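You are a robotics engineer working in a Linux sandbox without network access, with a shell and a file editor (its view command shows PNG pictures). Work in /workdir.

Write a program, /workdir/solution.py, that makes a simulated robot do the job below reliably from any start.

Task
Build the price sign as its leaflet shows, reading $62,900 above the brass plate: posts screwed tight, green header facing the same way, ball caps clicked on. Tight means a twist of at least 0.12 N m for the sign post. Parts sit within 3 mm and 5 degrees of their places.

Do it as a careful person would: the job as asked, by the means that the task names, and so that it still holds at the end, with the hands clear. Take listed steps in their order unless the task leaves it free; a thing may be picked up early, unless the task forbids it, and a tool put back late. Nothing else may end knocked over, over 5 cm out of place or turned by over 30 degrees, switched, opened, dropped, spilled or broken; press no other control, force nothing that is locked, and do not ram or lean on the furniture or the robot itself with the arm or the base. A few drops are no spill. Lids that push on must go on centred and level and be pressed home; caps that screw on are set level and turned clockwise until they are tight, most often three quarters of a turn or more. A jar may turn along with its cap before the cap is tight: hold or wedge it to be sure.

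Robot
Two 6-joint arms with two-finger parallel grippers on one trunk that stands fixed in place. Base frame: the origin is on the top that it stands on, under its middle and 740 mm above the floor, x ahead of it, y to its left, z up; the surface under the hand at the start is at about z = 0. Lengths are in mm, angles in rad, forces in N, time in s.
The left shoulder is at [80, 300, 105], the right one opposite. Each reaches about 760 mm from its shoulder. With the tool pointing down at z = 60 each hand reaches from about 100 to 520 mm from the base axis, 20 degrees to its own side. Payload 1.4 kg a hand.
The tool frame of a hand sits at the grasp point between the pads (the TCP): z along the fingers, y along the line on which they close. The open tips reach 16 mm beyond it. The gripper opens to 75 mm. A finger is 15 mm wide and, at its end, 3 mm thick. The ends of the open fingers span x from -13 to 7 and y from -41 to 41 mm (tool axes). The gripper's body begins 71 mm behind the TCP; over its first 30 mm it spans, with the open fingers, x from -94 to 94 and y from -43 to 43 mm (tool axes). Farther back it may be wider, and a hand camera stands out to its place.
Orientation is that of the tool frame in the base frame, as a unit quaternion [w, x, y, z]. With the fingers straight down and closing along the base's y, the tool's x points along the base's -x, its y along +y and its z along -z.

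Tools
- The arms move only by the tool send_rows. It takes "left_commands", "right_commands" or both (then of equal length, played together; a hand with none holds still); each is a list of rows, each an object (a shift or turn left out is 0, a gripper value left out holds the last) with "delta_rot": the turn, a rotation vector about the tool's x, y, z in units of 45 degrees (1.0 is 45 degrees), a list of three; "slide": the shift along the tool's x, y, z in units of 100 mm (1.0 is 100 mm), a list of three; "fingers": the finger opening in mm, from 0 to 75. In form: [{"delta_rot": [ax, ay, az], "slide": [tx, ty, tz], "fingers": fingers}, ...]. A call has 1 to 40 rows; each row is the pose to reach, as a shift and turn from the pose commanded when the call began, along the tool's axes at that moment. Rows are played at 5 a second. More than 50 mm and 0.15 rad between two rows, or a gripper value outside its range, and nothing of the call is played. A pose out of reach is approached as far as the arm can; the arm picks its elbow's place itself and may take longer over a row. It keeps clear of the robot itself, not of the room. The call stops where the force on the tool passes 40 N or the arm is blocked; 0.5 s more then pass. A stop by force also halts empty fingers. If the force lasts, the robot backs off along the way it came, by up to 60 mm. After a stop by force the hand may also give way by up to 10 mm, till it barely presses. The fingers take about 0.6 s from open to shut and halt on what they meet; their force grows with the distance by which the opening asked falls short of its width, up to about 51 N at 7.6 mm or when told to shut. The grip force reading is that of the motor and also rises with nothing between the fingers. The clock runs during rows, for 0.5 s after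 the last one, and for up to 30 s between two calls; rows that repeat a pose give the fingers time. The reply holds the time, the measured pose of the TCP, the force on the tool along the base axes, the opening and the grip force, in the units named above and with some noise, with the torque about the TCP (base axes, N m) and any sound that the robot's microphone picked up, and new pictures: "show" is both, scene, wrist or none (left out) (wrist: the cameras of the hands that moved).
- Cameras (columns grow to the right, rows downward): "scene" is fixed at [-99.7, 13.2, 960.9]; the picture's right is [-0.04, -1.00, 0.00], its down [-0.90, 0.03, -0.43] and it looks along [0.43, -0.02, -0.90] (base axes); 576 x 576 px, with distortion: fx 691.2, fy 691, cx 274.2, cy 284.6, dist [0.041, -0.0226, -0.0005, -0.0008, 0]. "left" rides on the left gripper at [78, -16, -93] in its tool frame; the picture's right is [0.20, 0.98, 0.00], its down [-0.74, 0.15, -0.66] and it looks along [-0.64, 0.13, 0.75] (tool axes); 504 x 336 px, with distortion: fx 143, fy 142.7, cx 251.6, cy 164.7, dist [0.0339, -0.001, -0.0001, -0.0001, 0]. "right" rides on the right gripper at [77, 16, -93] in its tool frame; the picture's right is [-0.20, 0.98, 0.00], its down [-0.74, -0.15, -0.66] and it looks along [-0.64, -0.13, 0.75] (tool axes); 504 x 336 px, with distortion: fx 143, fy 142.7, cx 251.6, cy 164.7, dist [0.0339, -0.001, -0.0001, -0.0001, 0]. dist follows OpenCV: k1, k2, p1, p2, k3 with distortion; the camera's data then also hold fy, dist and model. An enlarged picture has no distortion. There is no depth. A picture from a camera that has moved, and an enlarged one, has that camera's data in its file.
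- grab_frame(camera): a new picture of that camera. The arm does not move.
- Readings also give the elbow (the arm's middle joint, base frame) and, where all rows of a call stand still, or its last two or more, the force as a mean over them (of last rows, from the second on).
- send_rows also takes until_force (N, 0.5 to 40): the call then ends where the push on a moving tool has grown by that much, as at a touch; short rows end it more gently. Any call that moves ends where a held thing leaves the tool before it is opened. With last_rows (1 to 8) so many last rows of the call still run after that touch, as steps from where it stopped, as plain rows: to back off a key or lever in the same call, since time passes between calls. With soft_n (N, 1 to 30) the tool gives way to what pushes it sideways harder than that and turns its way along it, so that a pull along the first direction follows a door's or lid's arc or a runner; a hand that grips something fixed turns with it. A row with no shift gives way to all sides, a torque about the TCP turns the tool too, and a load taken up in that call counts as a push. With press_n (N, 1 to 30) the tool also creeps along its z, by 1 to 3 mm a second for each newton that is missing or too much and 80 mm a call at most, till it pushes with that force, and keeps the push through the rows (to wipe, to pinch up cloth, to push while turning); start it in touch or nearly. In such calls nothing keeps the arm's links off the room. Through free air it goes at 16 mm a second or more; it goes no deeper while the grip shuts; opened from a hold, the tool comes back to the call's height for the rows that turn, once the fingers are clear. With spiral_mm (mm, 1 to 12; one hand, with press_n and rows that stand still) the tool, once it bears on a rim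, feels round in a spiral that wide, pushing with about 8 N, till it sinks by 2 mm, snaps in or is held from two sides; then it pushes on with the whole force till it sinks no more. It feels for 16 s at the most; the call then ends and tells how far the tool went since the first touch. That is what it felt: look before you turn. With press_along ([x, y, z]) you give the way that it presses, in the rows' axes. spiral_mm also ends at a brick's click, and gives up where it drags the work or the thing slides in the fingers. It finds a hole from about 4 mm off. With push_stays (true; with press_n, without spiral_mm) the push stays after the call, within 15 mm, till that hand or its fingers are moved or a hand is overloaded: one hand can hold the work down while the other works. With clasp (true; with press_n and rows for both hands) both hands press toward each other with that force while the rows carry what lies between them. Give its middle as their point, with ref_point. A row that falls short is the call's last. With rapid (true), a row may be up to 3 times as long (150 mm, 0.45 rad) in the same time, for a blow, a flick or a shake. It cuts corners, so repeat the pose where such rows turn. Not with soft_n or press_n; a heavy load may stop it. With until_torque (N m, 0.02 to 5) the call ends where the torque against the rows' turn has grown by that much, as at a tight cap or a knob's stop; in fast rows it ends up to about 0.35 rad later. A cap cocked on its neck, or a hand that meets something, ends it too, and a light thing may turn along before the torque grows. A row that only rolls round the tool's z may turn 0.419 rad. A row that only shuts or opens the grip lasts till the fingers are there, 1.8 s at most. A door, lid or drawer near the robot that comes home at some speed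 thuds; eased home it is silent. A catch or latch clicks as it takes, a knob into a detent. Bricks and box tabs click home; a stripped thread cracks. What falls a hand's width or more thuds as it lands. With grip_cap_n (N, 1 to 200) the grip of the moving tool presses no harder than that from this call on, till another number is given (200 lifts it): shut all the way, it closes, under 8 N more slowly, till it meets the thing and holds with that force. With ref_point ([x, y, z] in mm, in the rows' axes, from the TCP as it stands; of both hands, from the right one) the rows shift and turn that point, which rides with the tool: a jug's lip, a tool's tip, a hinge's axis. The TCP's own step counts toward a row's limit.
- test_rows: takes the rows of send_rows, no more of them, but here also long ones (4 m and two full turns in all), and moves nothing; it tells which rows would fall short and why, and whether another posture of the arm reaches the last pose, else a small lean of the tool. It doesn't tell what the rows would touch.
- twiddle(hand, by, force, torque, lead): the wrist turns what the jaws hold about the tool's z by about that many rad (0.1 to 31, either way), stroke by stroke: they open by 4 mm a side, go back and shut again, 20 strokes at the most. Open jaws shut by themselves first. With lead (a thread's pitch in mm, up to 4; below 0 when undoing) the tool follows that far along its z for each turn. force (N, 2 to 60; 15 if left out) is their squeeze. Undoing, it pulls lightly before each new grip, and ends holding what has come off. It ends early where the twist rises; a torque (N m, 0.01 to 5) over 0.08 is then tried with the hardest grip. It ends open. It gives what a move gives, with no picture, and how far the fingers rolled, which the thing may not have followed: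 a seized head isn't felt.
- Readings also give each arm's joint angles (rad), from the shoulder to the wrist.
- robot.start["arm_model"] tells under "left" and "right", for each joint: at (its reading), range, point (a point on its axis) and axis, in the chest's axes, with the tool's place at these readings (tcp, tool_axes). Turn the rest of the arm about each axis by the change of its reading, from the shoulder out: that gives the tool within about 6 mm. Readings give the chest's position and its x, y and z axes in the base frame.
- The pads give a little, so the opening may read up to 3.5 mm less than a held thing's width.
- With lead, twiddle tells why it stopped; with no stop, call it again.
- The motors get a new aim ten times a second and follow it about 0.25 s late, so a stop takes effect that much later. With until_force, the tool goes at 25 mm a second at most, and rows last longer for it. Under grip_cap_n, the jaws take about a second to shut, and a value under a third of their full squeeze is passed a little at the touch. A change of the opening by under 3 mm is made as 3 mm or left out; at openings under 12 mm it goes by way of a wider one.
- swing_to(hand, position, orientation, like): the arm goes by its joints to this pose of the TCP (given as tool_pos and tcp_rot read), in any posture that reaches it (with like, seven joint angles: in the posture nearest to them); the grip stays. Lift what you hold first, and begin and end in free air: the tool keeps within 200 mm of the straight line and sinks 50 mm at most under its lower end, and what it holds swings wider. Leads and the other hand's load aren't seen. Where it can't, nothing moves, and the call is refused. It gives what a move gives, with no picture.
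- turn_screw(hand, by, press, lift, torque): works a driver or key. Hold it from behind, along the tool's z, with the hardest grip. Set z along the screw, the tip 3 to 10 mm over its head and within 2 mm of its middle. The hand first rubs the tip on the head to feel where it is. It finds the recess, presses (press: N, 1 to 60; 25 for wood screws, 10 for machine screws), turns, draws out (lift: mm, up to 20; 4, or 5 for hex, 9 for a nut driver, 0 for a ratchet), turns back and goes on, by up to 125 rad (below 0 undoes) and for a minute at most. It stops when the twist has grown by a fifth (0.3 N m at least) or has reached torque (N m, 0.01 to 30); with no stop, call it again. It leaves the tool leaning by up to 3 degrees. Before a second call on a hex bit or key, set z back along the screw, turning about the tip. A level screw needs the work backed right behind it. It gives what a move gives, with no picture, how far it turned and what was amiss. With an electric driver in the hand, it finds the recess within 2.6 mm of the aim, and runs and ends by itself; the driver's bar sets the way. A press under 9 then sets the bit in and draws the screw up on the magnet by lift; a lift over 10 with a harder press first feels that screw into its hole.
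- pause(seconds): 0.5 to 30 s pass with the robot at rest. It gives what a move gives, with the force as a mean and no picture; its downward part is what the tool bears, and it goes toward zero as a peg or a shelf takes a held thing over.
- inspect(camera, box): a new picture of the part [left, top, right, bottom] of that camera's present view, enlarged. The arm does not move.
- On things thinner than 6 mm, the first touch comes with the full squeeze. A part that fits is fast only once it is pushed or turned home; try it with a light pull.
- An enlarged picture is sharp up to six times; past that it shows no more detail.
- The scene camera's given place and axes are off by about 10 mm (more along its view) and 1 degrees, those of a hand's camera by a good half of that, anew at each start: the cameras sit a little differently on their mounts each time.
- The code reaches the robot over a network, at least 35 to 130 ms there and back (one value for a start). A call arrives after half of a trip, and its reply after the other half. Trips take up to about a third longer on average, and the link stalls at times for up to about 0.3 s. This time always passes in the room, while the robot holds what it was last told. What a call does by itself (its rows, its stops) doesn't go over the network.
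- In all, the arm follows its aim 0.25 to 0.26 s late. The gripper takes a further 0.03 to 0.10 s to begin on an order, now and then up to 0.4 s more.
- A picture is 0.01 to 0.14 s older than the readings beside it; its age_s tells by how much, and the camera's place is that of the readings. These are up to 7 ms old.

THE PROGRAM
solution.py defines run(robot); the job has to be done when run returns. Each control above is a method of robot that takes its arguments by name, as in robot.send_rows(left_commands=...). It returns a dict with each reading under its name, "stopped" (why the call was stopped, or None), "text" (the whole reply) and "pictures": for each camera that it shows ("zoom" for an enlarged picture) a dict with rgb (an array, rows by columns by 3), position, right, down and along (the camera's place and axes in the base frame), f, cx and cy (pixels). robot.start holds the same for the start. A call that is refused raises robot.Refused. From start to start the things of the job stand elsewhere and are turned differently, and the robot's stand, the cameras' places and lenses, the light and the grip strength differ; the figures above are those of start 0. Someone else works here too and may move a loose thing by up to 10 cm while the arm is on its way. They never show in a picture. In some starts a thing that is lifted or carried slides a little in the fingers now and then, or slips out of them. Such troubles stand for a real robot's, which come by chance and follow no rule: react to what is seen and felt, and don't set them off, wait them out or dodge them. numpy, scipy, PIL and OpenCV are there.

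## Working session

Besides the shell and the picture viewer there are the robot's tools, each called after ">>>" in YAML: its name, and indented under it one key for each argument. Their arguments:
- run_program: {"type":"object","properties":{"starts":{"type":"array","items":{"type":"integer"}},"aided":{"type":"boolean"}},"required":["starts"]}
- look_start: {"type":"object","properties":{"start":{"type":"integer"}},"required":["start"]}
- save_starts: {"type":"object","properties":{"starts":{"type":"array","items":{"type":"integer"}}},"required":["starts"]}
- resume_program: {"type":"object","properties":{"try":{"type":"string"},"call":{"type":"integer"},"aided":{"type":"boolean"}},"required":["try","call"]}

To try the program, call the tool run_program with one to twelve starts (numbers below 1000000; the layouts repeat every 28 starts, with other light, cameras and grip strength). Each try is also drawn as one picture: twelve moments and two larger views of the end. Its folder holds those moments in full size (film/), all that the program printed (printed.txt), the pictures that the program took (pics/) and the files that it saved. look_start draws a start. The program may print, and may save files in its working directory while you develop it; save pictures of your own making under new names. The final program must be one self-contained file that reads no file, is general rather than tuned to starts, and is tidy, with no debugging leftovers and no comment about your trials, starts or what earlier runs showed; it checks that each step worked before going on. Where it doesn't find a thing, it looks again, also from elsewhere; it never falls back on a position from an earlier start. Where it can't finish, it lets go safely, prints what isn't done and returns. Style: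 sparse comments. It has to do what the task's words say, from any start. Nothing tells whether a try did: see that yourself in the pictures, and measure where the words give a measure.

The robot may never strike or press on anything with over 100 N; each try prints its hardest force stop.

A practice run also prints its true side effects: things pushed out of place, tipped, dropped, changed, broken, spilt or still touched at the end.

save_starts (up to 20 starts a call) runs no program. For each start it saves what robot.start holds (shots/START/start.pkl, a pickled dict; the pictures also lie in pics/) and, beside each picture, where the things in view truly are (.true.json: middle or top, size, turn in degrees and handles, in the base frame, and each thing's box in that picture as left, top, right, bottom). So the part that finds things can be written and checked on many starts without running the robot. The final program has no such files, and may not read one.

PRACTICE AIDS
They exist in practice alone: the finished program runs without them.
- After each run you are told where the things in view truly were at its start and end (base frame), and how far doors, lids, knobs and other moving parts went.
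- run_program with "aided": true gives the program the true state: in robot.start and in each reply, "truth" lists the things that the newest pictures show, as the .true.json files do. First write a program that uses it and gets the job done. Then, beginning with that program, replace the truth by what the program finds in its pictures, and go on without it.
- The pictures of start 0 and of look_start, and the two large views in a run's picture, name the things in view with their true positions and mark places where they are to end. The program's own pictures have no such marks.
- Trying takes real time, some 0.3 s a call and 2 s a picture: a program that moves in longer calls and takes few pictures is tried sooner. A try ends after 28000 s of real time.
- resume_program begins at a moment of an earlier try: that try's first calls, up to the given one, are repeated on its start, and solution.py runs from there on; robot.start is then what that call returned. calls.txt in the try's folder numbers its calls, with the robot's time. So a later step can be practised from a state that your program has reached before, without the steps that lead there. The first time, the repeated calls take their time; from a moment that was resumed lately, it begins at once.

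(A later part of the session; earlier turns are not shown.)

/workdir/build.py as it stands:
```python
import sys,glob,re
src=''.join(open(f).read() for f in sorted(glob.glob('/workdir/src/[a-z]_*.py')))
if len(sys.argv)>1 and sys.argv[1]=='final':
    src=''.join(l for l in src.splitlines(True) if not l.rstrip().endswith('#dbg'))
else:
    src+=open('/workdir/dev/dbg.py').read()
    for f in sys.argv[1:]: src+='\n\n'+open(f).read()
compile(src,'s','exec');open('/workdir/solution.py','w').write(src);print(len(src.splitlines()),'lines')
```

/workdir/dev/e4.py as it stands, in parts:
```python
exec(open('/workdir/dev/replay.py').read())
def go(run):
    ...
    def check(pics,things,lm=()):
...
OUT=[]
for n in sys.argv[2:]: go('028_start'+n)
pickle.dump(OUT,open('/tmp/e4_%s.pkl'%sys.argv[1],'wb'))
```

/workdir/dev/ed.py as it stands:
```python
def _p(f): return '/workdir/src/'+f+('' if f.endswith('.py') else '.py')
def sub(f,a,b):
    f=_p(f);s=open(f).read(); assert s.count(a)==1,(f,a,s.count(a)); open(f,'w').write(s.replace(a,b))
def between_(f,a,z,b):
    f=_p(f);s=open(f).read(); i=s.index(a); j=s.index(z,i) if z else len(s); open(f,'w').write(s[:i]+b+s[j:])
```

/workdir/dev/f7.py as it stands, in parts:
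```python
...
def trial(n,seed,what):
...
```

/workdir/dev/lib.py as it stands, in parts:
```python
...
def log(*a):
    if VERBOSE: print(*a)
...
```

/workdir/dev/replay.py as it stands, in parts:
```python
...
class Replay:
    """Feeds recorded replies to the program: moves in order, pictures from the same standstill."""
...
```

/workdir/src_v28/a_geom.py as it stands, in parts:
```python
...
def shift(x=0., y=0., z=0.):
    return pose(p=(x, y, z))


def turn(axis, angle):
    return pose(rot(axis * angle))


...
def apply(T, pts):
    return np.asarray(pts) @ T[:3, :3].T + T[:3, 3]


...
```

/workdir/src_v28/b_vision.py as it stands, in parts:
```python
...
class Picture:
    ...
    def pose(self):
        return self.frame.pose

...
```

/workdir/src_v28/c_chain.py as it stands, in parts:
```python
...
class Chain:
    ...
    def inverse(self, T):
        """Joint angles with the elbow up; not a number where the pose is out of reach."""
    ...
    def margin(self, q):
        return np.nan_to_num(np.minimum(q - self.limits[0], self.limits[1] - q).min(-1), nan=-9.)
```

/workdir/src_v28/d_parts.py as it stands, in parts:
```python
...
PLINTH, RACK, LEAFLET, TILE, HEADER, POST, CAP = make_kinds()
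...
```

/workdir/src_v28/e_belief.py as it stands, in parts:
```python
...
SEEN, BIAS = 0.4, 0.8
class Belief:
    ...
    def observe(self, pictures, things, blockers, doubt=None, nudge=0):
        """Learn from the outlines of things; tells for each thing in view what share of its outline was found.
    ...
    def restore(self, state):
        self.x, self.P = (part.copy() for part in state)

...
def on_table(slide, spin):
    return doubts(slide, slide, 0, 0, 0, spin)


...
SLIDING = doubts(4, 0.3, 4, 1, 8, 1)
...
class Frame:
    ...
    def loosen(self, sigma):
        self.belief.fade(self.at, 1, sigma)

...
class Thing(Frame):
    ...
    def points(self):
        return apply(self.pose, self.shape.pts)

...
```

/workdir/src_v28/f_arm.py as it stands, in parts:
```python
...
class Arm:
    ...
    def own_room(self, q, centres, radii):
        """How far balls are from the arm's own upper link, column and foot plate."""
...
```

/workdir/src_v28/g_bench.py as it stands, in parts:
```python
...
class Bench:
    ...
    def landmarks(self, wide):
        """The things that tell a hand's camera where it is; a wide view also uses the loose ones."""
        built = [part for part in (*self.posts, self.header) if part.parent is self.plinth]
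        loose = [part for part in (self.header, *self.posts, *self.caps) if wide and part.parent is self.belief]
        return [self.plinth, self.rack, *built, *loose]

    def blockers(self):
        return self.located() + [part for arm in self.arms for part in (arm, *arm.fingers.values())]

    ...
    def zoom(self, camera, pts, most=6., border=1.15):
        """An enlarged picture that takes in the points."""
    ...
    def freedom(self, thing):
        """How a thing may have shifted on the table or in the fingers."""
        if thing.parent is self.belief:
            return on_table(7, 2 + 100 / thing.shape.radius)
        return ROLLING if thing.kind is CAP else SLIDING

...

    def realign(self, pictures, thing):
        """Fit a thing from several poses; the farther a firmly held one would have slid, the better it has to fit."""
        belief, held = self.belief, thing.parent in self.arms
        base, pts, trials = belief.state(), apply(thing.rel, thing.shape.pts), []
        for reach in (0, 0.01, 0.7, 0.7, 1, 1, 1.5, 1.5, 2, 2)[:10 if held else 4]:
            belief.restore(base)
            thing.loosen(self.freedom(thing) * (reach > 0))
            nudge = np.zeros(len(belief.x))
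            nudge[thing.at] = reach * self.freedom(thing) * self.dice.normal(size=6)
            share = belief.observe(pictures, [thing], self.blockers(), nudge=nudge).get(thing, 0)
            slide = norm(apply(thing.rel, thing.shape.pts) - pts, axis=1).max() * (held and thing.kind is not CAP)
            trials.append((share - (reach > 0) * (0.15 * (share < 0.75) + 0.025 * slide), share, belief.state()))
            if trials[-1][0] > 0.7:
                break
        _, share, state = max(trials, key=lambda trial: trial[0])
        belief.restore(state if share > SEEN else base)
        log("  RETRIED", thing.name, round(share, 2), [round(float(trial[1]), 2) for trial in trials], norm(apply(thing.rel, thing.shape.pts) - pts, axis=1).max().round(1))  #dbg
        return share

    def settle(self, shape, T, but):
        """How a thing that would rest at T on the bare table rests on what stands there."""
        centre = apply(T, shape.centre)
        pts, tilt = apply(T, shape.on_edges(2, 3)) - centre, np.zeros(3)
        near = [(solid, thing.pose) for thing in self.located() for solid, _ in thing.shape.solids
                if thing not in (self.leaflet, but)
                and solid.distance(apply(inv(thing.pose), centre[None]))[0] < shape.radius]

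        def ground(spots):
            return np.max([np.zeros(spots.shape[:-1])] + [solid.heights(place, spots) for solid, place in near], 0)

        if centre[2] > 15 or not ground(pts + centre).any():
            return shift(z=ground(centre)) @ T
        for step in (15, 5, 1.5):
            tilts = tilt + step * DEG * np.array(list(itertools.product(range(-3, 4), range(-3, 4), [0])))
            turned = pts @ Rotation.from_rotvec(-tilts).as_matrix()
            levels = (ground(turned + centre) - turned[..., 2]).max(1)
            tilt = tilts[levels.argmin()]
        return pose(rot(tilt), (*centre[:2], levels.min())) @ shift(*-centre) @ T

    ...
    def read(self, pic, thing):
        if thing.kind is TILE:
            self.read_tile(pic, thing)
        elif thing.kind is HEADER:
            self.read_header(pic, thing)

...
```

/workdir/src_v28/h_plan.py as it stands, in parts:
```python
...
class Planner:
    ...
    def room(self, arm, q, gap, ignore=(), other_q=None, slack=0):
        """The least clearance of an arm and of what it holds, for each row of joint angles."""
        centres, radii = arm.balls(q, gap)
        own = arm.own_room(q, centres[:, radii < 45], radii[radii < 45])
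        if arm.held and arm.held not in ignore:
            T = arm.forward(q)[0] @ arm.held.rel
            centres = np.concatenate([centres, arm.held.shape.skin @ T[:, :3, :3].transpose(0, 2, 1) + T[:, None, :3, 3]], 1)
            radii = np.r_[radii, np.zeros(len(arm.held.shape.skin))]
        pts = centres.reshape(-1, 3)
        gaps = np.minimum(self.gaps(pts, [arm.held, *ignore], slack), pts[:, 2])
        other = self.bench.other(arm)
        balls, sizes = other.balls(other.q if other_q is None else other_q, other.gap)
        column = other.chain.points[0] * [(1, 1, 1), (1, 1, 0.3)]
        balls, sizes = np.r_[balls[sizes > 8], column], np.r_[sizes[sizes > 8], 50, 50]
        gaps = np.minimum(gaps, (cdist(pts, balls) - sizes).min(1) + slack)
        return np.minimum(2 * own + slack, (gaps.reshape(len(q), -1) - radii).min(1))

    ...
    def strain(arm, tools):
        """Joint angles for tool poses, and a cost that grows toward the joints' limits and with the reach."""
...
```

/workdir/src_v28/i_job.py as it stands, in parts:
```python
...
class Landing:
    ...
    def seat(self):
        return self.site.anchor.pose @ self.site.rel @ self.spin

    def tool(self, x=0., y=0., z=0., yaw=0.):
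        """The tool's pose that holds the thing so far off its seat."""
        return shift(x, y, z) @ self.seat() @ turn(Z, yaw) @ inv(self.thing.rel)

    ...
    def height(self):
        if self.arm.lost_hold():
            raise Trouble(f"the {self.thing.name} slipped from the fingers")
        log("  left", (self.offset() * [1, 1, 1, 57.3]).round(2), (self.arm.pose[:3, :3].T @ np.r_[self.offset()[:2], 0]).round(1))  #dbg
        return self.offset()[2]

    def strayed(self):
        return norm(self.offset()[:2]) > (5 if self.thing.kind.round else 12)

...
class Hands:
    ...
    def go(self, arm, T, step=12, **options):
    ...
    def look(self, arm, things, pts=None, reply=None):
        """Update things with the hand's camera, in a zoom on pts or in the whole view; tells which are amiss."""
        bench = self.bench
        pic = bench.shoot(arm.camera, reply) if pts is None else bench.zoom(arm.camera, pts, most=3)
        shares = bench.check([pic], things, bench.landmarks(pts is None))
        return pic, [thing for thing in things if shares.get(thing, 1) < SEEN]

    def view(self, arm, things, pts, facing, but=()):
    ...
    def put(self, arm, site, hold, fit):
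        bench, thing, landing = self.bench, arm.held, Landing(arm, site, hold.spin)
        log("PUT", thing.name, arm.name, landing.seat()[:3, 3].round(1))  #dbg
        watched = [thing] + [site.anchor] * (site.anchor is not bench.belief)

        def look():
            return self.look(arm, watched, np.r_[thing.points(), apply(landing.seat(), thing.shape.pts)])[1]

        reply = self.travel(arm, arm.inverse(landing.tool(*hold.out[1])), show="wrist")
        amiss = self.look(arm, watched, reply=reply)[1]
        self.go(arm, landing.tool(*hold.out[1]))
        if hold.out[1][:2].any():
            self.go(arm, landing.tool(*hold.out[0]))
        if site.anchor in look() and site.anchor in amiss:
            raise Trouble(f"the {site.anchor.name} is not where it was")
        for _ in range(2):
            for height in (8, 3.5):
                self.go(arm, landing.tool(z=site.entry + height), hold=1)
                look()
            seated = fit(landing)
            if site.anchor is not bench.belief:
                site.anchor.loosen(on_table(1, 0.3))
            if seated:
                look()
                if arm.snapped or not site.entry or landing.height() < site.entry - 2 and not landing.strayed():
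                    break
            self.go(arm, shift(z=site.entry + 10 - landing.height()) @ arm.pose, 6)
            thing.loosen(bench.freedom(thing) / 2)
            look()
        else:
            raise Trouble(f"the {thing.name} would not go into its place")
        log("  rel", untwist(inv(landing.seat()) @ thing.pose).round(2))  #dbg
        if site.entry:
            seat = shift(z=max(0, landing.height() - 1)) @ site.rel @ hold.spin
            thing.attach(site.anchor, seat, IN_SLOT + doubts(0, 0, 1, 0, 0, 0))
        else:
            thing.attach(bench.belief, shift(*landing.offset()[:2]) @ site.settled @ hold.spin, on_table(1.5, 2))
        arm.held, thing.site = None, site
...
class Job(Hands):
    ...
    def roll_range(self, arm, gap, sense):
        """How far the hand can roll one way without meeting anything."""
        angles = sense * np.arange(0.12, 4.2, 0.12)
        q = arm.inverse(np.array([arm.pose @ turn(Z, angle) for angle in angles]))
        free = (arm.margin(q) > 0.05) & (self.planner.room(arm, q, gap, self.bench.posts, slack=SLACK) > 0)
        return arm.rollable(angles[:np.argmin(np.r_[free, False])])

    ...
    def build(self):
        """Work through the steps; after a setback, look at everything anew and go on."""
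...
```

```bash
cd /workdir && cat > /tmp/p1.py <<'E'
exec(open('/workdir/dev/ed.py').read())
sub('h_plan','''            centres = np.concatenate([centres, arm.held.shape.skin @ T[:, :3, :3].transpose(0, 2, 1) + T[:, None, :3, 3]], 1)
            radii = np.r_[radii, np.zeros(len(arm.held.shape.skin))]
''','''            skin = arm.held.shape.skin @ T[:, :3, :3].transpose(0, 2, 1) + T[:, None, :3, 3]
            own = np.minimum(own, arm.own_room(q, skin, arm.held.shape.radius / 9))
            centres, radii = np.concatenate([centres, skin], 1), np.r_[radii, np.zeros(skin.shape[1])]
''')
sub('g_bench','''the farther a firmly held one would have slid, the better it has to fit."""''','''the farther it would have slid, the better it has to fit, unless it rolls."""''')
sub('g_bench','''.max() * (held and thing.kind is not CAP)''','''.max() * (thing.kind is not CAP)''')
sub('g_bench','''    def settle(self, shape, T, but):''','''    def follow_slide(self, pic, thing):
        """Move a held thing down in the fingers if the picture shows it clearly better there."""
        belief, base, trials = self.belief, self.belief.state(), []
        for drop in (0, 5, 10, 15):
            belief.restore(base)
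            thing.loosen(SLIDING / 2)
            belief.x[thing.at[:3]] -= drop * thing.parent.pose[2, :3] * [1, 0, 1]
            share = belief.observe([pic], [thing], self.blockers()).get(thing, 0)
            trials.append((share - 0.06 * (drop > 0), drop, belief.state()))
        share, drop, state = max(trials, key=lambda trial: trial[0])
        log("  SLIDE" if drop else "  noslide", thing.name, drop, np.round([trial[0] for trial in trials], 2))  #dbg
        belief.restore(state if drop and share > SEEN else base)

    def settle(self, shape, T, but):''')
sub('i_job','''        def look():
            return self.look(arm, watched, np.r_[thing.points(), apply(landing.seat(), thing.shape.pts)])[1]
''','''        def look(may_have_slid=False):
            pic = bench.zoom(arm.camera, np.r_[thing.points(), apply(landing.seat(), thing.shape.pts)], most=3)
            if may_have_slid and thing.kind is not CAP:
                bench.follow_slide(pic, thing)
            return bench.amiss(pic, watched)
''')
sub('i_job','''        amiss = self.look(arm, watched, reply=reply)[1]
        self.go(arm, landing.tool(*hold.out[1]))''','''        amiss = self.look(arm, watched, reply=reply)[1]
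        self.go(arm, landing.tool(*hold.out[1]))''')
sub('i_job','''        if site.anchor in look() and site.anchor in amiss:''','''        if site.anchor in look(may_have_slid=True) and site.anchor in amiss:''')
sub('i_job','''                self.go(arm, landing.tool(z=site.entry + height), hold=1)
''','''                self.go(arm, landing.tool(z=site.entry + height), hold=1, until_force=20)
''')
sub('i_job','''                site.anchor.loosen(on_table(1, 0.3))
            if seated:''','''                site.anchor.loosen(on_table(1, 0.3) * (1 if seated else 2))
            if seated:''')
sub('i_job','''            self.go(arm, shift(z=site.entry + 10 - landing.height()) @ arm.pose, 6)
            thing.loosen(bench.freedom(thing) / 2)
            look()
''','''            self.go(arm, shift(z=max(8, site.entry + 16 - landing.height())) @ arm.pose, 6)
            thing.loosen(bench.freedom(thing) / 2)
            look(may_have_slid=True)
''')
sub('i_job','''        shares = bench.check([pic], things, bench.landmarks(pts is None))
        return pic, [thing for thing in things if shares.get(thing, 1) < SEEN]
''','''        return pic, bench.amiss(pic, things, wide=pts is None)
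''')
sub('g_bench','''    def realign(self, pictures, thing):''','''    def amiss(self, pic, things, wide=False):
        """Update things with a hand's picture; returns those that it does not show where they were."""
        shares = self.check([pic], things, self.landmarks(wide))
        return [thing for thing in things if shares.get(thing, 1) < SEEN]

    def realign(self, pictures, thing):''')
sub('i_job','''(5 if self.thing.kind.round else 12)''','''(8 if self.thing.kind.round else 12)''')
sub('i_job','''        q = arm.inverse(np.array([arm.pose @ turn(Z, angle) for angle in angles]))
        free = (arm.margin(q) > 0.05) & (''','''        q, strain = self.planner.strain(arm, np.array([arm.pose @ turn(Z, angle) for angle in angles]))
        free = np.isfinite(strain) & (''')
E
python3 /tmp/p1.py && python3 build.py && cat dev/lib.py | head -30 && sed -n 1,200p dev/fake.py
```

```text
2527 lines
import pickle,json,sys,glob,time
for f in sorted(glob.glob('/workdir/src/[a-y]_*.py')): exec(compile(open(f).read(),f,'exec'))
np.set_printoptions(precision=2,suppress=True,linewidth=170)
VERBOSE=False
def log(*a):
    if VERBOSE: print(*a)
def snap(*a,**k): pass
def draw(pic,things,scale=1,gamma=.7):
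    im=(255*(np.clip(pic.rgb,0,255)/255)**gamma).astype('u1')[...,::-1].copy()
    im=cv2.resize(im,None,fx=scale,fy=scale,interpolation=cv2.INTER_CUBIC)
    C=inv(pic.pose)
    for t in things:
        T=C@t.pose
        for m,p,_,o in t.shape.contours(inv(T)[:3,3],1.5):
            q=apply(T,p);q=q[q[:,2]>5]
            u=((pic.project(q)+.5)*scale-.5).round().astype(int)
            u=u[(u>=0).all(1)&(u[:,0]<im.shape[1])&(u[:,1]<im.shape[0])];im[u[:,1],u[:,0]]=(255,255,0)
    return im
def grid(ims,cols,path='/workdir/v/a.png'):
    h=max(i.shape[0] for i in ims);w=max(i.shape[1] for i in ims);rows=-(-len(ims)//cols)
    W=np.zeros((h*rows,w*min(cols,len(ims)),3),'u1')
    for k,i in enumerate(ims): W[k//cols*h:k//cols*h+i.shape[0],k%cols*w:k%cols*w+i.shape[1]]=i
    cv2.imwrite(path,W)
def truth(s):
    out=[]
    for c in ('scene','left','right'):
        for t in json.load(open(f'/workdir/shots/{s}/pics/000_{c}.true.json'))['things']:
            if not any(t['name']==o['name'] and t['centre']==o['centre'] for o in out): out.append(t)
    return out
def records(run):
exec(open('/workdir/dev/lib.py').read())
import traceback
class Fake:
    class Refused(Exception): pass
    def __init__(s,n):
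        s.start=pickle.load(open(f'/workdir/shots/{n}/start.pkl','rb'));s.r={k:v for k,v in s.start.items() if k.startswith(('left_','right_'))}
        s.T={a:readpose(s.start,a) for a in('left','right')};s.ch={a:Chain(s.start,a) for a in s.T};s.t=0;s.hard=0;s.width=0
    def pause(s,**k): return dict(s.r,stopped=None,text='',pictures={},clock=s.t)
    def test_rows(s,**k): return {'text':'ok'}
    def send_rows(s,**k):
        a='left' if 'left_commands' in k else 'right';rows=k[a+'_commands'];assert 1<=len(rows)<=40,len(rows)
        P=np.eye(4)
        for r in rows:
            D=pose(rot(np.array(r['delta_rot'])*np.pi/4),np.array(r['slide'])*100)
            v=rotvec(inv(P)@D);pure=norm(D[:3,3])<1e-9 and norm(v[:2])<1e-9
            assert norm(D[:3,3]-P[:3,3])<50 and norm(v)<(0.419 if pure else 0.15),(D,P,v);P=D
            q=s.ch[a].inverse(s.T[a]@D);assert s.ch[a].margin(q)>-0.05 or k.get("until_force",0)>20,('limit',q)
        s.T[a]=s.T[a]@D;s.t+=len(rows)/5+.6;st=None
        if 'fingers' in r: s.r[a+'_finger_gap']=max(r['fingers'],s.width)if r['fingers']==0 else r['fingers']
        if k.get('until_torque',0)>.15:
            s.hard+=1
            if s.hard%6 in(5,0): st='torque'
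        s.r[a+'_tool_pos']=s.T[a][:3,3];s.r[a+'_tcp_rot']=np.roll(Rotation.from_matrix(s.T[a][:3,:3]).as_quat(),1);s.r[a+'_joint angles']=np.insert(q,2,0)
        return dict(s.r,stopped=st,text='',pictures={},clock=s.t)
Landing.sinks_to=lambda s,slack:s.descend(6)<slack
def _home(arm,cap): arm.snapped=arm.pose[2,2]<-.55
Job.press_home=staticmethod(_home)
def place(b,n):
    tr=truth(n);g=lambda nm:[t for t in tr if t['name']==nm]
    F=lambda t:flat(*t['centre'][:2],t['yaw']*DEG)
    b.plinth.attach(b.belief,F(g('sign plinth')[0]),0);b.header.attach(b.belief,F(g('sign header')[0]),0)
    d=g('dollar tile')[0];b.rack.attach(b.belief,F(d)@shift(26),0)
    for t,o in zip(b.posts,g('sign post')): t.attach(b.belief,F(o),0)
    for t,o in zip(b.caps,g('ball cap')):
        T=turn(Z,CAPYAW(o))@CAP.rests[0][0];T=shift(*(np.r_[o['centre'][:2],0]-apply(T,CAP.shape.centre)*[1,1,0]))@T;t.attach(b.belief,T,0)
    h=g('sign header')[0];yaw=h['yaw']*DEG;yaw=yaw if np.sin(yaw)<0 else yaw+np.pi
    b.leaflet.attach(b.belief,flat(*h['centre'][:2],yaw)@shift(100,85),0)
    for t,c in zip(b.tiles,'095$2036'): t.sign=None;t.true=c
    assert all(t.located for t in b.things),[t.name for t in b.things if not t.located]
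def simulate(n,seed=0):
    global CAPYAW
    rng=np.random.default_rng(n+100*seed);CAPYAW=lambda o:rng.uniform(0,6.3) if seed else (o['yaw']+180)*DEG
    R=Fake(n);J=Job(R);b=J.bench;place(b,n);ev=[]
    b.shoot=lambda c,r=None:c.lens;b.zoom=lambda c,*a,**k:c.lens;b.observe=lambda pics,things,*a,**k:{t:1 for t in things};b.search=b.forget_moved=lambda p:None
    b.read=lambda p,t:setattr(t,'sign',getattr(t,'true',HEADING))
    b.widen()
    truey=b.plinth.pose[:3,1].copy()
    if b.plinth.pose[1,0]>0: b.plinth.redefine(turn(Z,np.pi))
    b.shows_plate=lambda p:b.plinth.pose[:3,1]@truey>0
    pick=J.surround
    def p2(t,arm,k,h): R.width=t.kind.grasps[k].width;ev.append(f'{t.name[0]}{arm.name[0].upper()}{k}') if t.parent is not b.plinth else 0;pick(t,arm,k,h)
    J.surround=p2
    t0=time.time()
    try: J.build()
    except Exception as e: print(n,'EXC',repr(e)[:200],traceback.format_exc().split('\n')[-5:-3] if not isinstance(e,Trouble) else '')
    print(n,' '.join(ev),'sim',round(R.t),'cpu',round(time.time()-t0),flush=True)
    return J
if __name__=='__main__':
    for n in eval(sys.argv[1]): simulate(n,int(sys.argv[2]) if len(sys.argv)>2 else 0)
```

```bash
cd /workdir && export OMP_NUM_THREADS=1 OPENBLAS_NUM_THREADS=1 && cat > dev/e6.py <<'E'
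exec(open('/workdir/dev/replay.py').read())
def log(*a):
    if a and a[0] in("  SLIDE","TROUBLE") or a[0]=="  noslide" and max(a[3][1:])>a[3][0]-.04: print(R.i,*a,flush=True)
for n in sys.argv[1:]:
    print('==',n);R=Replay('028_start'+n);J=Job(R)
    try: J.build()
    except BaseException as e: print('END',R.i,repr(e)[:80])
E
(timeout 500 python3 dev/e6.py 205 196 208 > /tmp/o1.txt 2>&1 &) ; timeout 500 python3 dev/e6.py 197 218 199 > /tmp/o2.txt 2>&1; sleep 5; cat /tmp/o1.txt /tmp/o2.txt | cut -c1-150
```

```text
== 205
108   SLIDE tile 15 [0.51 0.53 0.58 0.62]
112 TROUBLE the left hand was stopped: stopped in row 2 (left hand): the force on the tool passed its limit at 41 N (the readings are from after the s
Setback with 0 steps done: the left hand was stopped: stopped in row 2 (left hand): the force on the tool passed its limit at 41 N (the readings are f
END 141 StopIteration()
== 196
559   SLIDE header 5 [0.73 0.87 0.85 0.84]
END 566 ValueError('min() iterable argument is empty')
== 208
== 197
692 TROUBLE the right arm was stopped: stopped in row 15 (right hand): the arm was blocked; the commanded pose is now the measured one
Setback with 8 steps done: the right arm was stopped: stopped in row 15 (right hand): the arm was blocked; the commanded pose is now the measured one
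END 723 ValueError('min() iterable argument is empty')
== 218
543   noslide header 0 [0.83 0.81 0.72 0.6 ]
579   noslide header 0 [0.73 0.7  0.57 0.41]
== 199
```

```bash
cd /workdir && export OMP_NUM_THREADS=1 OPENBLAS_NUM_THREADS=1 && (timeout 570 python3 dev/fake.py "range(0,14)" > /tmp/o1.txt 2>&1 &) ; timeout 570 python3 dev/fake.py "range(14,28)" > /tmp/o2.txt 2>&1; sleep 20; cat /tmp/o1.txt /tmp/o2.txt | cut -c1-190
```

```text
0 tL1 tR5 tR6 tL1 tR6 tL3 pL0 pR0 hR10 cL8 cR4 sim 593 cpu 28
1 tR6 tR0 tR0 tR6 tR0 tR8 tR0 tL5 tR5 tR1 pR0 pL0 hL3 hL8 cL6 cL10 cL6 sim 817 cpu 34
2 cR10 tL1 tR6 tR6 tL0 tR5 tL1 pL0 pR0 hL3 cL5 cL9 cR8 sim 655 cpu 27
3 tR6 tR6 tR6 tL1 tR5 tL1 pL0 pR0 hR10 cL11 cR6 cR8 sim 631 cpu 28
4 cL12 tL1 tR6 tR6 tL1 tR6 tL3 pL0 pR0 hR10 cL8 cR5 sim 609 cpu 29
5 tL1 tR6 tR6 tL1 tR6 tL1 pL0 pR0 hL3 cR9 cR4 sim 625 cpu 34
6 tL1 tR5 tR6 tL3 tR6 tL1 tR6 pL0 pR0 hL5 cR13 cL10 cL9 cR4 sim 727 cpu 52
7 tL1 tR6 tR6 tL1 tR5 tL1 pL0 pR0 hR10 cL5 cR8 sim 593 cpu 27
8 tR6 tR0 tR5 tR8 tR0 tR5 tR0 tL5 pR0 pL0 hL1 hR1 cR6 cL5 sim 717 cpu 34
9 tL0 tR0 tR0 tR6 tR0 tL5 tL5 tL1 tL5 pR0 pL0 hR2 hR3 cR15 cR7 cL10 sim 743 cpu 33
10 tL1 tR6 tR6 tL0 tR6 tL1 pL0 pR0 hL2 hL3 cL8 cR10 sim 617 cpu 27
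11 tL0 tR0 tR0 tL1 tR1 tL5 tL5 tL1 tL5 pR0 pL0 hR2 hL10 cR8 cL9 cR4 sim 777 cpu 44
12 tR6 tR0 tR6 tR0 tL5 tL5 tR6 tR1 pR0 pL0 hL9 hL10 cR10 cR20 cR6 sim 742 cpu 29
13 tL0 tR6 tR6 tL0 tR5 tL1 pL0 pR0 hL9 hL3 cL5 cR9 sim 625 cpu 33
Setback with 10 steps done: there is no clear way for the arm
14 tL1 tR5 tR6 tL1 tR5 tL3 pL0 pR0 hL3 cL6 cR9 cL4 cL2 sim 678 cpu 45
15 tL0 tR5 tR6 tL1 tR5 tL3 pL0 pR0 hL8 hL3 cL8 cR7 cL4 sim 668 cpu 41
16 tR6 tR6 tR6 tL0 tL1 tR5 pL0 pR0 hR8 cL12 cR6 cR13 cR4 sim 650 cpu 28
17 tL0 tR8 tL1 tL0 tR6 tL0 pL0 pR0 hL8 hL11 cL10 cR5 sim 615 cpu 23
18 tR6 tR5 tR5 tL1 tL1 tR5 pL0 pR0 hR0 hR10 cL8 cR14 cL4 sim 626 cpu 26
19 tL1 tR0 tR0 tR6 tR1 tL7 tL5 tR6 tL0 pR0 pL0 hL3 hR3 cR5 cL14 cL8 sim 766 cpu 31
20 tR6 tR5 tR5 tL1 tR5 tL1 pL1 pL0 pR0 hR10 cL10 cL16 cL6 sim 614 cpu 33
21 tR6 tR6 tR5 tL1 tR5 tL1 pL0 pR0 hR1 hR8 cL8 cR20 cL4 sim 628 cpu 36
22 tR6 tR6 tR6 tL0 tR5 tL3 pL0 pR0 hR3 hL1 cL8 cL4 cR14 cR8 sim 639 cpu 47
23 tL0 tL6 tR2 tR0 tR6 tR0 tL5 tL5 tL1 tL5 pR0 pL0 hR3 cR8 cL10 sim 703 cpu 39
24 tR5 tR0 tR0 tR2 tR6 tR0 tR6 tR0 tR0 pR0 pL0 hL10 cL20 cL6 cL7 sim 718 cpu 25
25 tL1 tR0 tR0 tR6 tR0 tR8 tR1 tL7 tR5 tR1 pR0 pL0 hR3 cR11 cR9 cL10 cR6 sim 814 cpu 32
26 tR5 tR5 tR5 tL1 tR5 tL3 pL0 pR0 hR10 cL5 cR6 sim 574 cpu 36
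27 tL1 tR6 tR6 tL0 tR6 tL1 pL0 pR0 hR10 cL7 cR12 cR8 sim 612 cpu 36
```

```bash
cd /workdir && cat src/a_geom.py src/b_vision.py
```

```text
import contextlib
import copy
import functools
import itertools
import re
from collections import Counter, namedtuple

import cv2
import numpy as np
from scipy.linalg import block_diag
from scipy.spatial import ConvexHull
from scipy.spatial.distance import cdist
from scipy.spatial.transform import Rotation

# ---------------------------------------------------------------- geometry

X, Y, Z = np.eye(3)
DEG = np.pi / 180
inv = np.linalg.inv
norm = np.linalg.norm


def unit(v):
    return v / np.maximum(norm(v, axis=-1, keepdims=True), 1e-12)


def rot(v):
    return cv2.Rodrigues(np.asarray(v, float))[0]


def rotvec(R):
    return Rotation.from_matrix(R[:3, :3]).as_rotvec()


def upright(R):
    u, _, v = np.linalg.svd(R)
    return u @ v


def skew(v):
    return np.array([[0, -v[2], v[1]], [v[2], 0, -v[0]], [-v[1], v[0], 0]])


def pose(R=np.eye(3), p=(0, 0, 0)):
    T = np.eye(4)
    T[:3, :3], T[:3, 3] = R, p
    return T


def shift(x=0., y=0., z=0.):
    return pose(p=(x, y, z))


def turn(axis, angle):
    return pose(rot(axis * angle))


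def flat(x, y, yaw, z=0.):
    return pose(rot(Z * yaw), (x, y, z))


def twist(v):
    return pose(rot(v[3:6]), v[:3])


def untwist(T):
    return np.r_[T[:3, 3], rotvec(T)]


def adjoint(T):
    R = T[:3, :3]
    return np.block([[R, skew(T[:3, 3]) @ R], [np.zeros((3, 3)), R]])


def apply(T, pts):
    return np.asarray(pts) @ T[:3, :3].T + T[:3, 3]


def yaw_of(T):
    return np.arctan2(T[1, 0], T[0, 0])


def angle_between(a, b):
    return np.arccos(np.clip(unit(a) @ unit(b), -1, 1))


def blend(A, B, t):
    return pose(A[:3, :3] @ rot(t * rotvec(inv(A) @ B)), (1 - t) * A[:3, 3] + t * B[:3, 3])


class Solid:
    """A convex body with its faces and edges."""

    def __init__(self, pts):
        self.pts = pts = np.asarray(pts, float)
        hull = ConvexHull(pts)
        self.planes = hull.equations[np.unique(hull.equations.round(4) + 0., axis=0, return_index=True)[1]]
        edges = []
        for i, (corners, others) in enumerate(zip(hull.simplices, hull.neighbors)):
            for k, j in enumerate(others):
                n, m = hull.equations[i, :3], hull.equations[j, :3]
                if i < j and n @ m < 0.99999:
                    edges.append([*pts[np.delete(corners, k)], n, m])
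        self.edges = np.array(edges)
        crate = np.c_[np.r_[np.eye(3), -np.eye(3)], np.r_[-pts.max(0), pts.min(0)]]
        self.bounds = crate if len(self.planes) > 10 else np.unique(np.r_[crate, self.planes].round(4) + 0., axis=0)

    def outline(self, eye, step):
        """Points on the silhouette seen from eye, with their tangents and outward directions."""
        a, b, n, m = self.edges.transpose(1, 0, 2)
        rim = (((eye - a) * n).sum(1) > 0) != (((eye - a) * m).sum(1) > 0)
        return sample_edges(a[rim], b[rim], (n + m)[rim], step)

    def hides(self, eye, pts, reach=0.995):
        """Whether the sight line from eye to each point passes through this body."""
        height = self.planes[:, :3] @ eye + self.planes[:, 3]
        rate = (pts - eye) @ self.planes[:, :3].T
        rate[np.abs(rate) < 1e-9] = 1e-9
        t = -height / rate
        enter = np.where(rate < 0, t, 0).max(1)
        return enter < np.minimum(np.where(rate > 0, t, np.inf).min(1), reach)

    def distance(self, pts):
        """A lower bound on the distance of points from this body."""
        return np.max(self.bounds[:, :3] @ pts.T + self.bounds[:, 3:], 0)

    def heights(self, T, pts):
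        """How high this body, placed at T, rises over points; 0 beside it and where it spans them high up."""
        planes = self.bounds @ inv(T)
        upward = planes[:, 2] > -1e-6
        z = -(pts[..., :2] @ planes[:, :2].T + planes[:, 3]) / np.where(upward, planes[:, 2] + 2e-6, planes[:, 2])
        high, low = z[..., upward].min(-1), z[..., ~upward].max(-1)
        return np.where(low < np.minimum(high, 40), high, 0)


def sample_edges(a, b, outward, step):
    count = np.maximum(1, np.round(norm(b - a, axis=1) / step)).astype(int)
    k = np.repeat(np.arange(len(a)), count)
    t = (np.arange(len(k)) - np.repeat(np.cumsum(count) - count, count) + 0.5) / count[k]
    return a[k] + t[:, None] * (b - a)[k], unit(b - a)[k], unit(outward)[k]


def box(x, y, z):
    return Solid(list(itertools.product(x, y, z)))


def lathe(*profile, sides=24, x=0.):
    a = np.arange(sides) * 2 * np.pi / sides
    return Solid([(x + r * np.cos(t), r * np.sin(t), z) for r, z in profile for t in a])


def passes_near(eye, pts, centres, radii):
    """Whether the sight line from eye to each point meets one of the balls."""
    length = norm(pts - eye, axis=1)[:, None]
    ahead = (pts - eye) @ (centres - eye).T / length
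    nearest = np.clip(ahead, 0, length)
    return (((centres - eye) ** 2).sum(1) - 2 * nearest * ahead + nearest ** 2 < np.square(radii)).any(1)


class Shape:
    """Convex solids of given materials; rims are the edges of openings in upward faces."""

    def __init__(self, *solids, rims=()):
        self.solids, self.rims = solids, np.array(rims, float).reshape(-1, 3, 3)
        self.material = solids[0][1]
        self.pts = np.vstack([solid.pts for solid, _ in solids])
        self.centre = (self.pts.min(0) + self.pts.max(0)) / 2
        self.radius = norm(self.pts - self.centre, axis=1).max()
        self.skin = self.on_edges(8, 13)

    def on_edges(self, step, cell):
        """Points along the edges, one to a cell at most."""
        edges = np.vstack([solid.edges for solid, _ in self.solids])
        pts = np.vstack([self.pts, sample_edges(edges[:, 0], edges[:, 1], edges[:, 2], step)[0]])
        return pts[np.unique((pts / cell).round(), axis=0, return_index=True)[1]]

    def hides(self, eye, pts, reach=0.995):
        hidden = passes_near(eye, pts, self.centre[None], self.radius)
        if hidden.any():
            hidden[hidden] = np.any([solid.hides(eye, pts[hidden], reach) for solid, _ in self.solids], 0)
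        return hidden

    def distance(self, pts):
        return np.min([solid.distance(pts) for solid, _ in self.solids], 0)

    def contours(self, eye, step):
        """For each material: visible points of the outline, their tangents and their outward directions."""
        for solid, material in self.solids:
            p, tangent, out = solid.outline(eye, step)
            side = np.cross(tangent, unit(p - eye))
            side = unit(side * np.sign((side * out).sum(1))[:, None])
            keep = np.ones(len(p), bool)
            for other, stuff in self.solids:
                if other is not solid:
                    keep &= ~other.hides(eye, p + 0.6 * side, np.inf if stuff == material else 0.999)
            yield material, p[keep], tangent[keep], side[keep]
        if len(self.rims) and eye[2] > self.rims[0, 0, 2]:
            p, tangent, out = sample_edges(*self.rims.transpose(1, 0, 2), step)
            keep = ~self.hides(eye, p + 0.3 * Z)
            yield "rim", p[keep], tangent[keep], out[keep]


# ---------------------------------------------------------------- pictures

def chroma(rgb):
    level = np.log(rgb + 4.)
    return level[..., 0] - level[..., 1], level[..., 1] - level[..., 2]


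def ramp(x, low, high):
    return np.clip((x - low) / (high - low), 0, 1)


def table_colour(rgb):
    """The colour of the commonest chroma among the pixels of middling brightness."""
    rgb = cv2.blur(rgb.astype(np.float32), (5, 5))
    level = rgb.mean(-1)
    rgb = rgb[(level > 0.55 * np.percentile(level, 80)) & (level < 235)]
    uv = np.stack(chroma(rgb), 1)
    near = np.ones(len(uv), bool)
    for radius in (0.12, 0.08, 0.05):
        off = norm(uv - np.median(uv[near], 0), axis=1)
        near = off <= max(radius, off.min())
    u, v = np.median(uv[near], 0)
    return (np.median(rgb[near, 1]) + 4) * np.exp([u, 0, -v]) - 4


def likeness(material, rgb, table):
    """How well colours fit a material, from 0 to 1, judged against the colour of the grey table."""
    u, v = (a - b for a, b in zip(chroma(rgb), chroma(table)))
    level = rgb.mean(-1)
    if material == "red":
        return ramp(u - 0.7 * np.maximum(v, 0), 0.06, 0.20)
    if material == "green":
        return ramp(0.5 * np.minimum(v, 0.15) - u, 0.11, 0.24)
    if material == "brass":
        return ramp(v - 0.3 * np.maximum(u - 0.3, 0), 0.11, 0.28)
    if material == "bright brass":
        return ramp(v, 0.40, 0.65)
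    if material == "plate":
        return ramp(v, 0.28, 0.50) * (1 - likeness("red", rgb, table))
    if material == "wood":
        return ramp(v, 0.08, 0.20) * ramp(u, 0.0, 0.08) * ramp(v - 0.7 * u, -0.05, 0.03)
    if material == "dark":
        return ramp(-level, -115, -80) * ramp(-np.abs(u), -0.25, -0.15) * ramp(-v, -0.2, -0.08)
    grey = ramp(-np.abs(u), -0.22, -0.12) * ramp(-v, -0.24, -0.12)
    return grey * (ramp(level / table.mean(), 1.15, 1.35) if material == "paper" else ramp(level, 35, 60))


def camera_pose(shot):
    return pose(upright(np.array([shot["right"], shot["down"], shot["along"]], float).T), shot["position"])


class Picture:
    """A shot with its lens; its pose follows what is believed about the camera that took it."""

    def __init__(self, shot, camera):
        self.rgb = cv2.GaussianBlur(shot["rgb"].astype(np.float32), (0, 0), 0.7)
        self.camera = self.frame = camera
        if camera.arm:
            camera.arm.stand(camera_pose(shot) @ inv(camera.mount))
        self.f = np.array([shot["f"], shot.get("fy", shot["f"])])
        self.c = np.array([shot["cx"], shot["cy"]]) - 0.5
        self.k = np.array(shot.get("dist", np.zeros(5)), float)
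        self.size = np.array(self.rgb.shape[1::-1])

    @property
    def pose(self):
        return self.frame.pose

    def distort(self, xy):
        k, x, y = self.k, xy[..., 0], xy[..., 1]
        r = np.minimum(x * x + y * y, 6.)
        s = 1 + r * (k[0] + r * (k[1] + r * k[4]))
        return np.stack([x * s + 2 * k[2] * x * y + k[3] * (r + 2 * x * x),
                         y * s + 2 * k[3] * x * y + k[2] * (r + 2 * y * y)], -1)

    def project(self, pts):
        """Pixels of points given in the camera's frame."""
        return self.distort(pts[..., :2] / np.maximum(pts[..., 2:], 1.)) * self.f + self.c

    def pixels(self, pts):
        return self.project(apply(inv(self.pose), pts))

    def on_plane(self, px, z):
        """Where the sight lines of pixels meet the level z."""
        seen = (np.asarray(px, float) - self.c) / self.f
        xy = seen.copy()
        for _ in range(8):
            xy += 0.9 * (seen - self.distort(xy))
        C = self.pose
        ray = np.concatenate([xy, np.ones_like(xy[..., :1])], -1) @ C[:3, :3].T
        return C[:3, 3] + ray * (z - C[2, 3]) / np.minimum(ray[..., 2:], -1e-3)

    def inside(self, px, margin=2):
        return ((px >= margin) & (px < self.size - 1 - margin)).all(-1)

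    def colours(self, px):
        px = px.astype(np.float32)
        return cv2.remap(self.rgb, px[..., 0], px[..., 1], cv2.INTER_LINEAR, borderMode=cv2.BORDER_REPLICATE)

    def likeness(self, material, rgb=None):
        return likeness(material, self.rgb if rgb is None else rgb, self.camera.table)

    def face(self, T, x, y, z, least=0.12):
        """The colours, over ranges of x and z, on a part of the plane y of a thing at T; None unless it faces the camera."""
        across, up = np.meshgrid(np.arange(*x), np.arange(*z))
        pts = apply(T, np.stack([across, np.full(up.shape, y), up], -1))
        px = self.pixels(pts)
        facing = unit(self.pose[:3, 3] - pts.mean((0, 1))) @ -T[:3, 1]
        return self.colours(px) if facing > least and self.inside(px).all() else None

    def silhouette(self, shape, T):
        """A mask of the shape at T and the pixel of the mask's corner; None if it is far out of view."""
        local = inv(self.pose) @ T
        hulls = [self.project(apply(local, solid.pts)) for solid, _ in shape.solids]
        low, high = np.floor(np.vstack(hulls).min(0)), np.ceil(np.vstack(hulls).max(0))
        if (high - low > 3 * self.size).any() or apply(local, shape.pts)[:, 2].min() < 10:
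            return None
        return painted([px - low for px in hulls], (high - low + 1).astype(int)), low.astype(int)

    def mask(self, shape, T):
        local = inv(self.pose) @ T
        frames = [apply(local, np.vstack(np.linspace(solid.edges[:, 0], solid.edges[:, 1], 9))) for solid, _ in shape.solids]
        return painted([self.project(pts[pts[:, 2] > 10]) for pts in frames], self.size)


def painted(groups, size):
    """A mask of the convex hulls of groups of pixels."""
    mask = np.zeros(size[::-1], np.uint8)
    for px in filter(len, groups):
        cv2.fillConvexPoly(mask, cv2.convexHull((np.clip(px, -9000, 9000) * 16).round().astype(np.int32)), 1, shift=4)
    return mask


def read_glyph(face):
    """The sign that fits a tile's face (x from -21, z from 14) best, and how well it fits."""
    def strokes(image):
        return cv2.GaussianBlur(image, (0, 0), 1.2) - cv2.GaussianBlur(image, (0, 0), 6)

    level = face.mean(-1)
    ink = strokes(1 - level / cv2.morphologyEx(level, cv2.MORPH_CLOSE, np.ones((9, 9))))
    fits = {}
    for sign, lines in GLYPHS.items():
        drawn = np.zeros((46, 36), np.float32)
        cv2.polylines(drawn, [np.int32(line).reshape(-1, 2) - np.int32([-18, 17]) for line in lines], False, 1, 2)
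        fits[sign] = cv2.matchTemplate(ink, strokes(drawn), cv2.TM_CCOEFF_NORMED).max()
    log("   glyph", sorted(((round(float(v), 2), k) for k, v in fits.items()), reverse=True)[:3])  #dbg
    return max(fits.items(), key=lambda item: item[1])


def end_taper(face):
    """By how many mm a light tile, shown at four pixels to the mm, is narrower at its first end than at its last."""
    if face is None:
        return 0
    level = face.mean(-1)
    widths = ramp(level / np.median(level[40:-40, 40:-40]), 0.8, 0.9).sum(1) / 4
    rows = np.flatnonzero(widths > 32)
    return widths[rows[-8:-2]].mean() - widths[rows[2:8]].mean() if len(rows) > 200 else 0


def window(image, corner, size):
    """A part of an image, filled with zeros where it reaches beyond it."""
    move = np.array([[1., 0, -corner[0]], [0, 1, -corner[1]]])
    return cv2.warpAffine(image, move, (int(size[0]), int(size[1])), flags=cv2.INTER_NEAREST)


def best_overlap(pic, votes, shape, T, play):
    """Slide a shape over the table, by play mm at most, to where it covers the most votes.

    Returns their sum, the share of the silhouette that this makes, and the new pose.
    """
    outline = pic.silhouette(shape, T)
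    if outline is None:
        return 0, 0, T
    mask, corner = outline
    centre = apply(T, shape.centre)
    reach = int(np.clip(play * pic.f[0] / norm(centre - pic.pose[:3, 3]), 2, 200))
    area = window(votes, corner - reach, np.array(mask.shape[::-1]) + 2 * reach)
    _, gain, _, spot = cv2.minMaxLoc(cv2.matchTemplate(area, mask.astype(np.float32), cv2.TM_CCORR))
    moved = pic.on_plane(pic.pixels(centre) + spot - reach, centre[2])
    return gain, gain / mask.sum(), shift(*(moved - centre)) @ T


def patches(pic, votes, least):
    """The middles of the connected patches of positive votes that show at least so many mm² of table."""
    mask = cv2.morphologyEx((votes > 0).astype(np.uint8), cv2.MORPH_CLOSE, np.ones((3, 3)))
    _, _, stats, middles = cv2.connectedComponentsWithStats(mask)
    stats, middles = stats[1:], middles[1:]
    scale = norm(pic.on_plane(middles, 20) - pic.pose[:3, 3], axis=1) / pic.f[0]
    area = stats[:, cv2.CC_STAT_AREA] * scale ** 2
    return [middles[k] for k in np.argsort(-area) if area[k] > least and stats[k, cv2.CC_STAT_AREA] > 8]


def best_pose(pic, votes, shape, rest, middle, settle=None):
    """The pose of a shape in one way of resting that best explains the votes round a pixel, as best_overlap gives it.

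    With settle, which turns a pose on the bare table into one on what stands there, the shape may also lean.
    """
    def attempt(T, play):
        gain, fill, slid = best_overlap(pic, votes, shape, T, play)
        for _ in range(2 if settle else 0):
            gain, fill, slid = best_overlap(pic, votes, shape, settle(shape, below(slid, T)), 8)
        return gain, fill, slid, below(slid, T)

    def below(slid, T):
        return shift(*(apply(slid, shape.centre) - apply(T, shape.centre))[:2]) @ T

    stance, yaws = rest
    centre = apply(stance, shape.centre)
    spot = pic.on_plane(middle, centre[2])
    T = max((attempt(flat(*spot[:2], yaw) @ shift(*-centre[:2]) @ stance, 0.7 * shape.radius + 10) for yaw in yaws),
            key=lambda trial: trial[0])[3]
    about = shift(*apply(T, shape.centre))
    return max((attempt(about @ turn(Z, angle) @ inv(about) @ T, 10)[:3]
                for angle in np.linspace(-1, 1, 7) * min(0.15, 10 / shape.radius)), key=lambda trial: trial[0])


def pixel_rates(pic, T, p, normal):
    """How fast the points p of a shape at T (camera frame) move along the normals under a twist of the shape."""
    q = apply(T, p)
    px = pic.project(q)
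    rate = np.stack([((pic.project(q + 0.01 * axis) - px) * normal).sum(1) / 0.01 for axis in T[:3, :3].T], 1)
    return np.c_[rate, np.cross(p, rate)]


def find_edges(pic, T, shape, doubt, hidden):
    """Match the outline of a shape at T (camera frame), whose twist has the covariance doubt, to edges.

    Returns, for each match, the shape's point and tangent, the edge's pixel and normal, the pixels searched
    and the least scatter to expect; and how many points were sought.
    """
    eye = inv(T)[:3, 3]
    width = 2 if pic.f[0] < 250 else 3
    step = np.clip(5 * norm(eye - shape.centre) / pic.f[0], shape.radius / 60, 6)
    found, sought = [np.zeros((0, 12))], 0
    for material, p, tangent, out in shape.contours(eye, step):
        q = apply(T, p)
        keep = (q[:, 2] > 15) & pic.inside(pic.project(q), 2 * width)
        if keep.any():
            keep[keep] = ~hidden(p[keep]) & ~hidden(p[keep] + 2 * out[keep] + (material == "rim") * 0.5 * Z)
        p, q, tangent, out = p[keep], q[keep], tangent[keep], out[keep]
        px = pic.project(q)
        along = unit(pic.project(q + 0.1 * tangent @ T[:3, :3].T) - px)
        normal = along[:, ::-1] * (1, -1)
        normal *= np.sign(((pic.project(q + 0.1 * out @ T[:3, :3].T) - px) * normal).sum(1))[:, None]
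        rates = pixel_rates(pic, T, p, normal)
        spread = np.sqrt(((rates @ doubt) * rates).sum(1))
        scale = norm(rates[:, :3], axis=1)
        scatter = np.maximum(0.5, 0.15 * scale)
        reach = np.minimum(3 * spread + np.maximum(3, 4 * scatter), 90)
        keep = (spread < 2 * scale) & (scale > 1) if material == "rim" else np.ones(len(p), bool)
        if not keep.any():
            continue
        p, tangent, px, along, normal, reach, scatter = (a[keep] for a in (p, tangent, px, along, normal, reach, scatter))
        where, seen = strongest_edges(pic, material, px, along, normal, reach, width)
        found.append(np.c_[p, tangent, px + where[:, None] * normal, normal, reach, scatter][seen])
        sought += len(p)
    return np.split(np.vstack(found), [3, 6, 8, 10, 11], axis=1), sought


def strongest_edges(pic, material, px, along, normal, reach, width):
    """How far along each normal the material ends, and whether such an edge was seen."""
    span = int(reach.max()) + 2 * width + 1
    offsets = np.arange(-span, span + 1)
    line = px[:, None] + offsets[None, :, None] * normal[:, None]
    profile = np.mean([pic.colours(line + s * along[:, None]) for s in (-1.5, 0, 1.5)], 0)
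    smooth = cv2.blur(profile, (width, 1), anchor=(0, 0))
    mid = np.arange(2 * width, len(offsets) - 2 * width)
    inner, outer = smooth[:, mid - 2 * width + 1], smooth[:, mid + width]
    slope = norm(profile[:, mid + 1] - profile[:, mid - 1], axis=-1)
    if material == "rim":
        gate = ramp(np.log((inner[..., 0] + 4) / (outer[..., 0] + 4)), 0.05, 0.2)
    elif material == "white":
        gate = pic.likeness(material, inner) * ramp(norm(inner - outer, axis=-1), 5, 15)
    elif material == "dark":
        gate = pic.likeness(material, inner) * ramp(outer.mean(-1) / (inner.mean(-1) + 4), 1.1, 1.4)
    else:
        inside, outside = (np.maximum(pic.likeness(material, rgb), (material == "red") * pic.likeness("plate", rgb))
                           for rgb in (inner, outer))
        gate = ramp(inside - outside, 0.2, 0.6)
    if material == "brass":
        brighter = pic.likeness("bright brass", inner) - pic.likeness("bright brass", outer)
        gate = np.maximum(gate, 0.6 * outside * ramp(brighter, 0.5, 0.9))
    if material == "green":
        greener = ramp(chroma(outer)[0] - chroma(inner)[0], 0.01, 0.06)
        gate = np.maximum(gate, 0.7 * greener * ramp(outer.mean(-1) / (inner.mean(-1) + 4), 1.1, 1.4))
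    peak = np.zeros(slope.shape, bool)
    peak[:, 1:-1] = (slope[:, 1:-1] >= slope[:, :-2]) & (slope[:, 1:-1] > slope[:, 2:])
    far = np.abs(offsets[mid]) / reach[:, None]
    score = peak * gate * np.sqrt(slope) * (1 - 0.5 * far ** 2) * (far <= 1) * pic.inside(line[:, mid], width)
    best = np.clip(score.argmax(1), 1, len(mid) - 2)
    a, b, c = (slope[np.arange(len(px)), best + d] for d in (-1, 0, 1))
    return offsets[mid][best] + 0.5 * (a - c) / np.minimum(a - 2 * b + c, -1e-6), score.max(1) > 1.2
```

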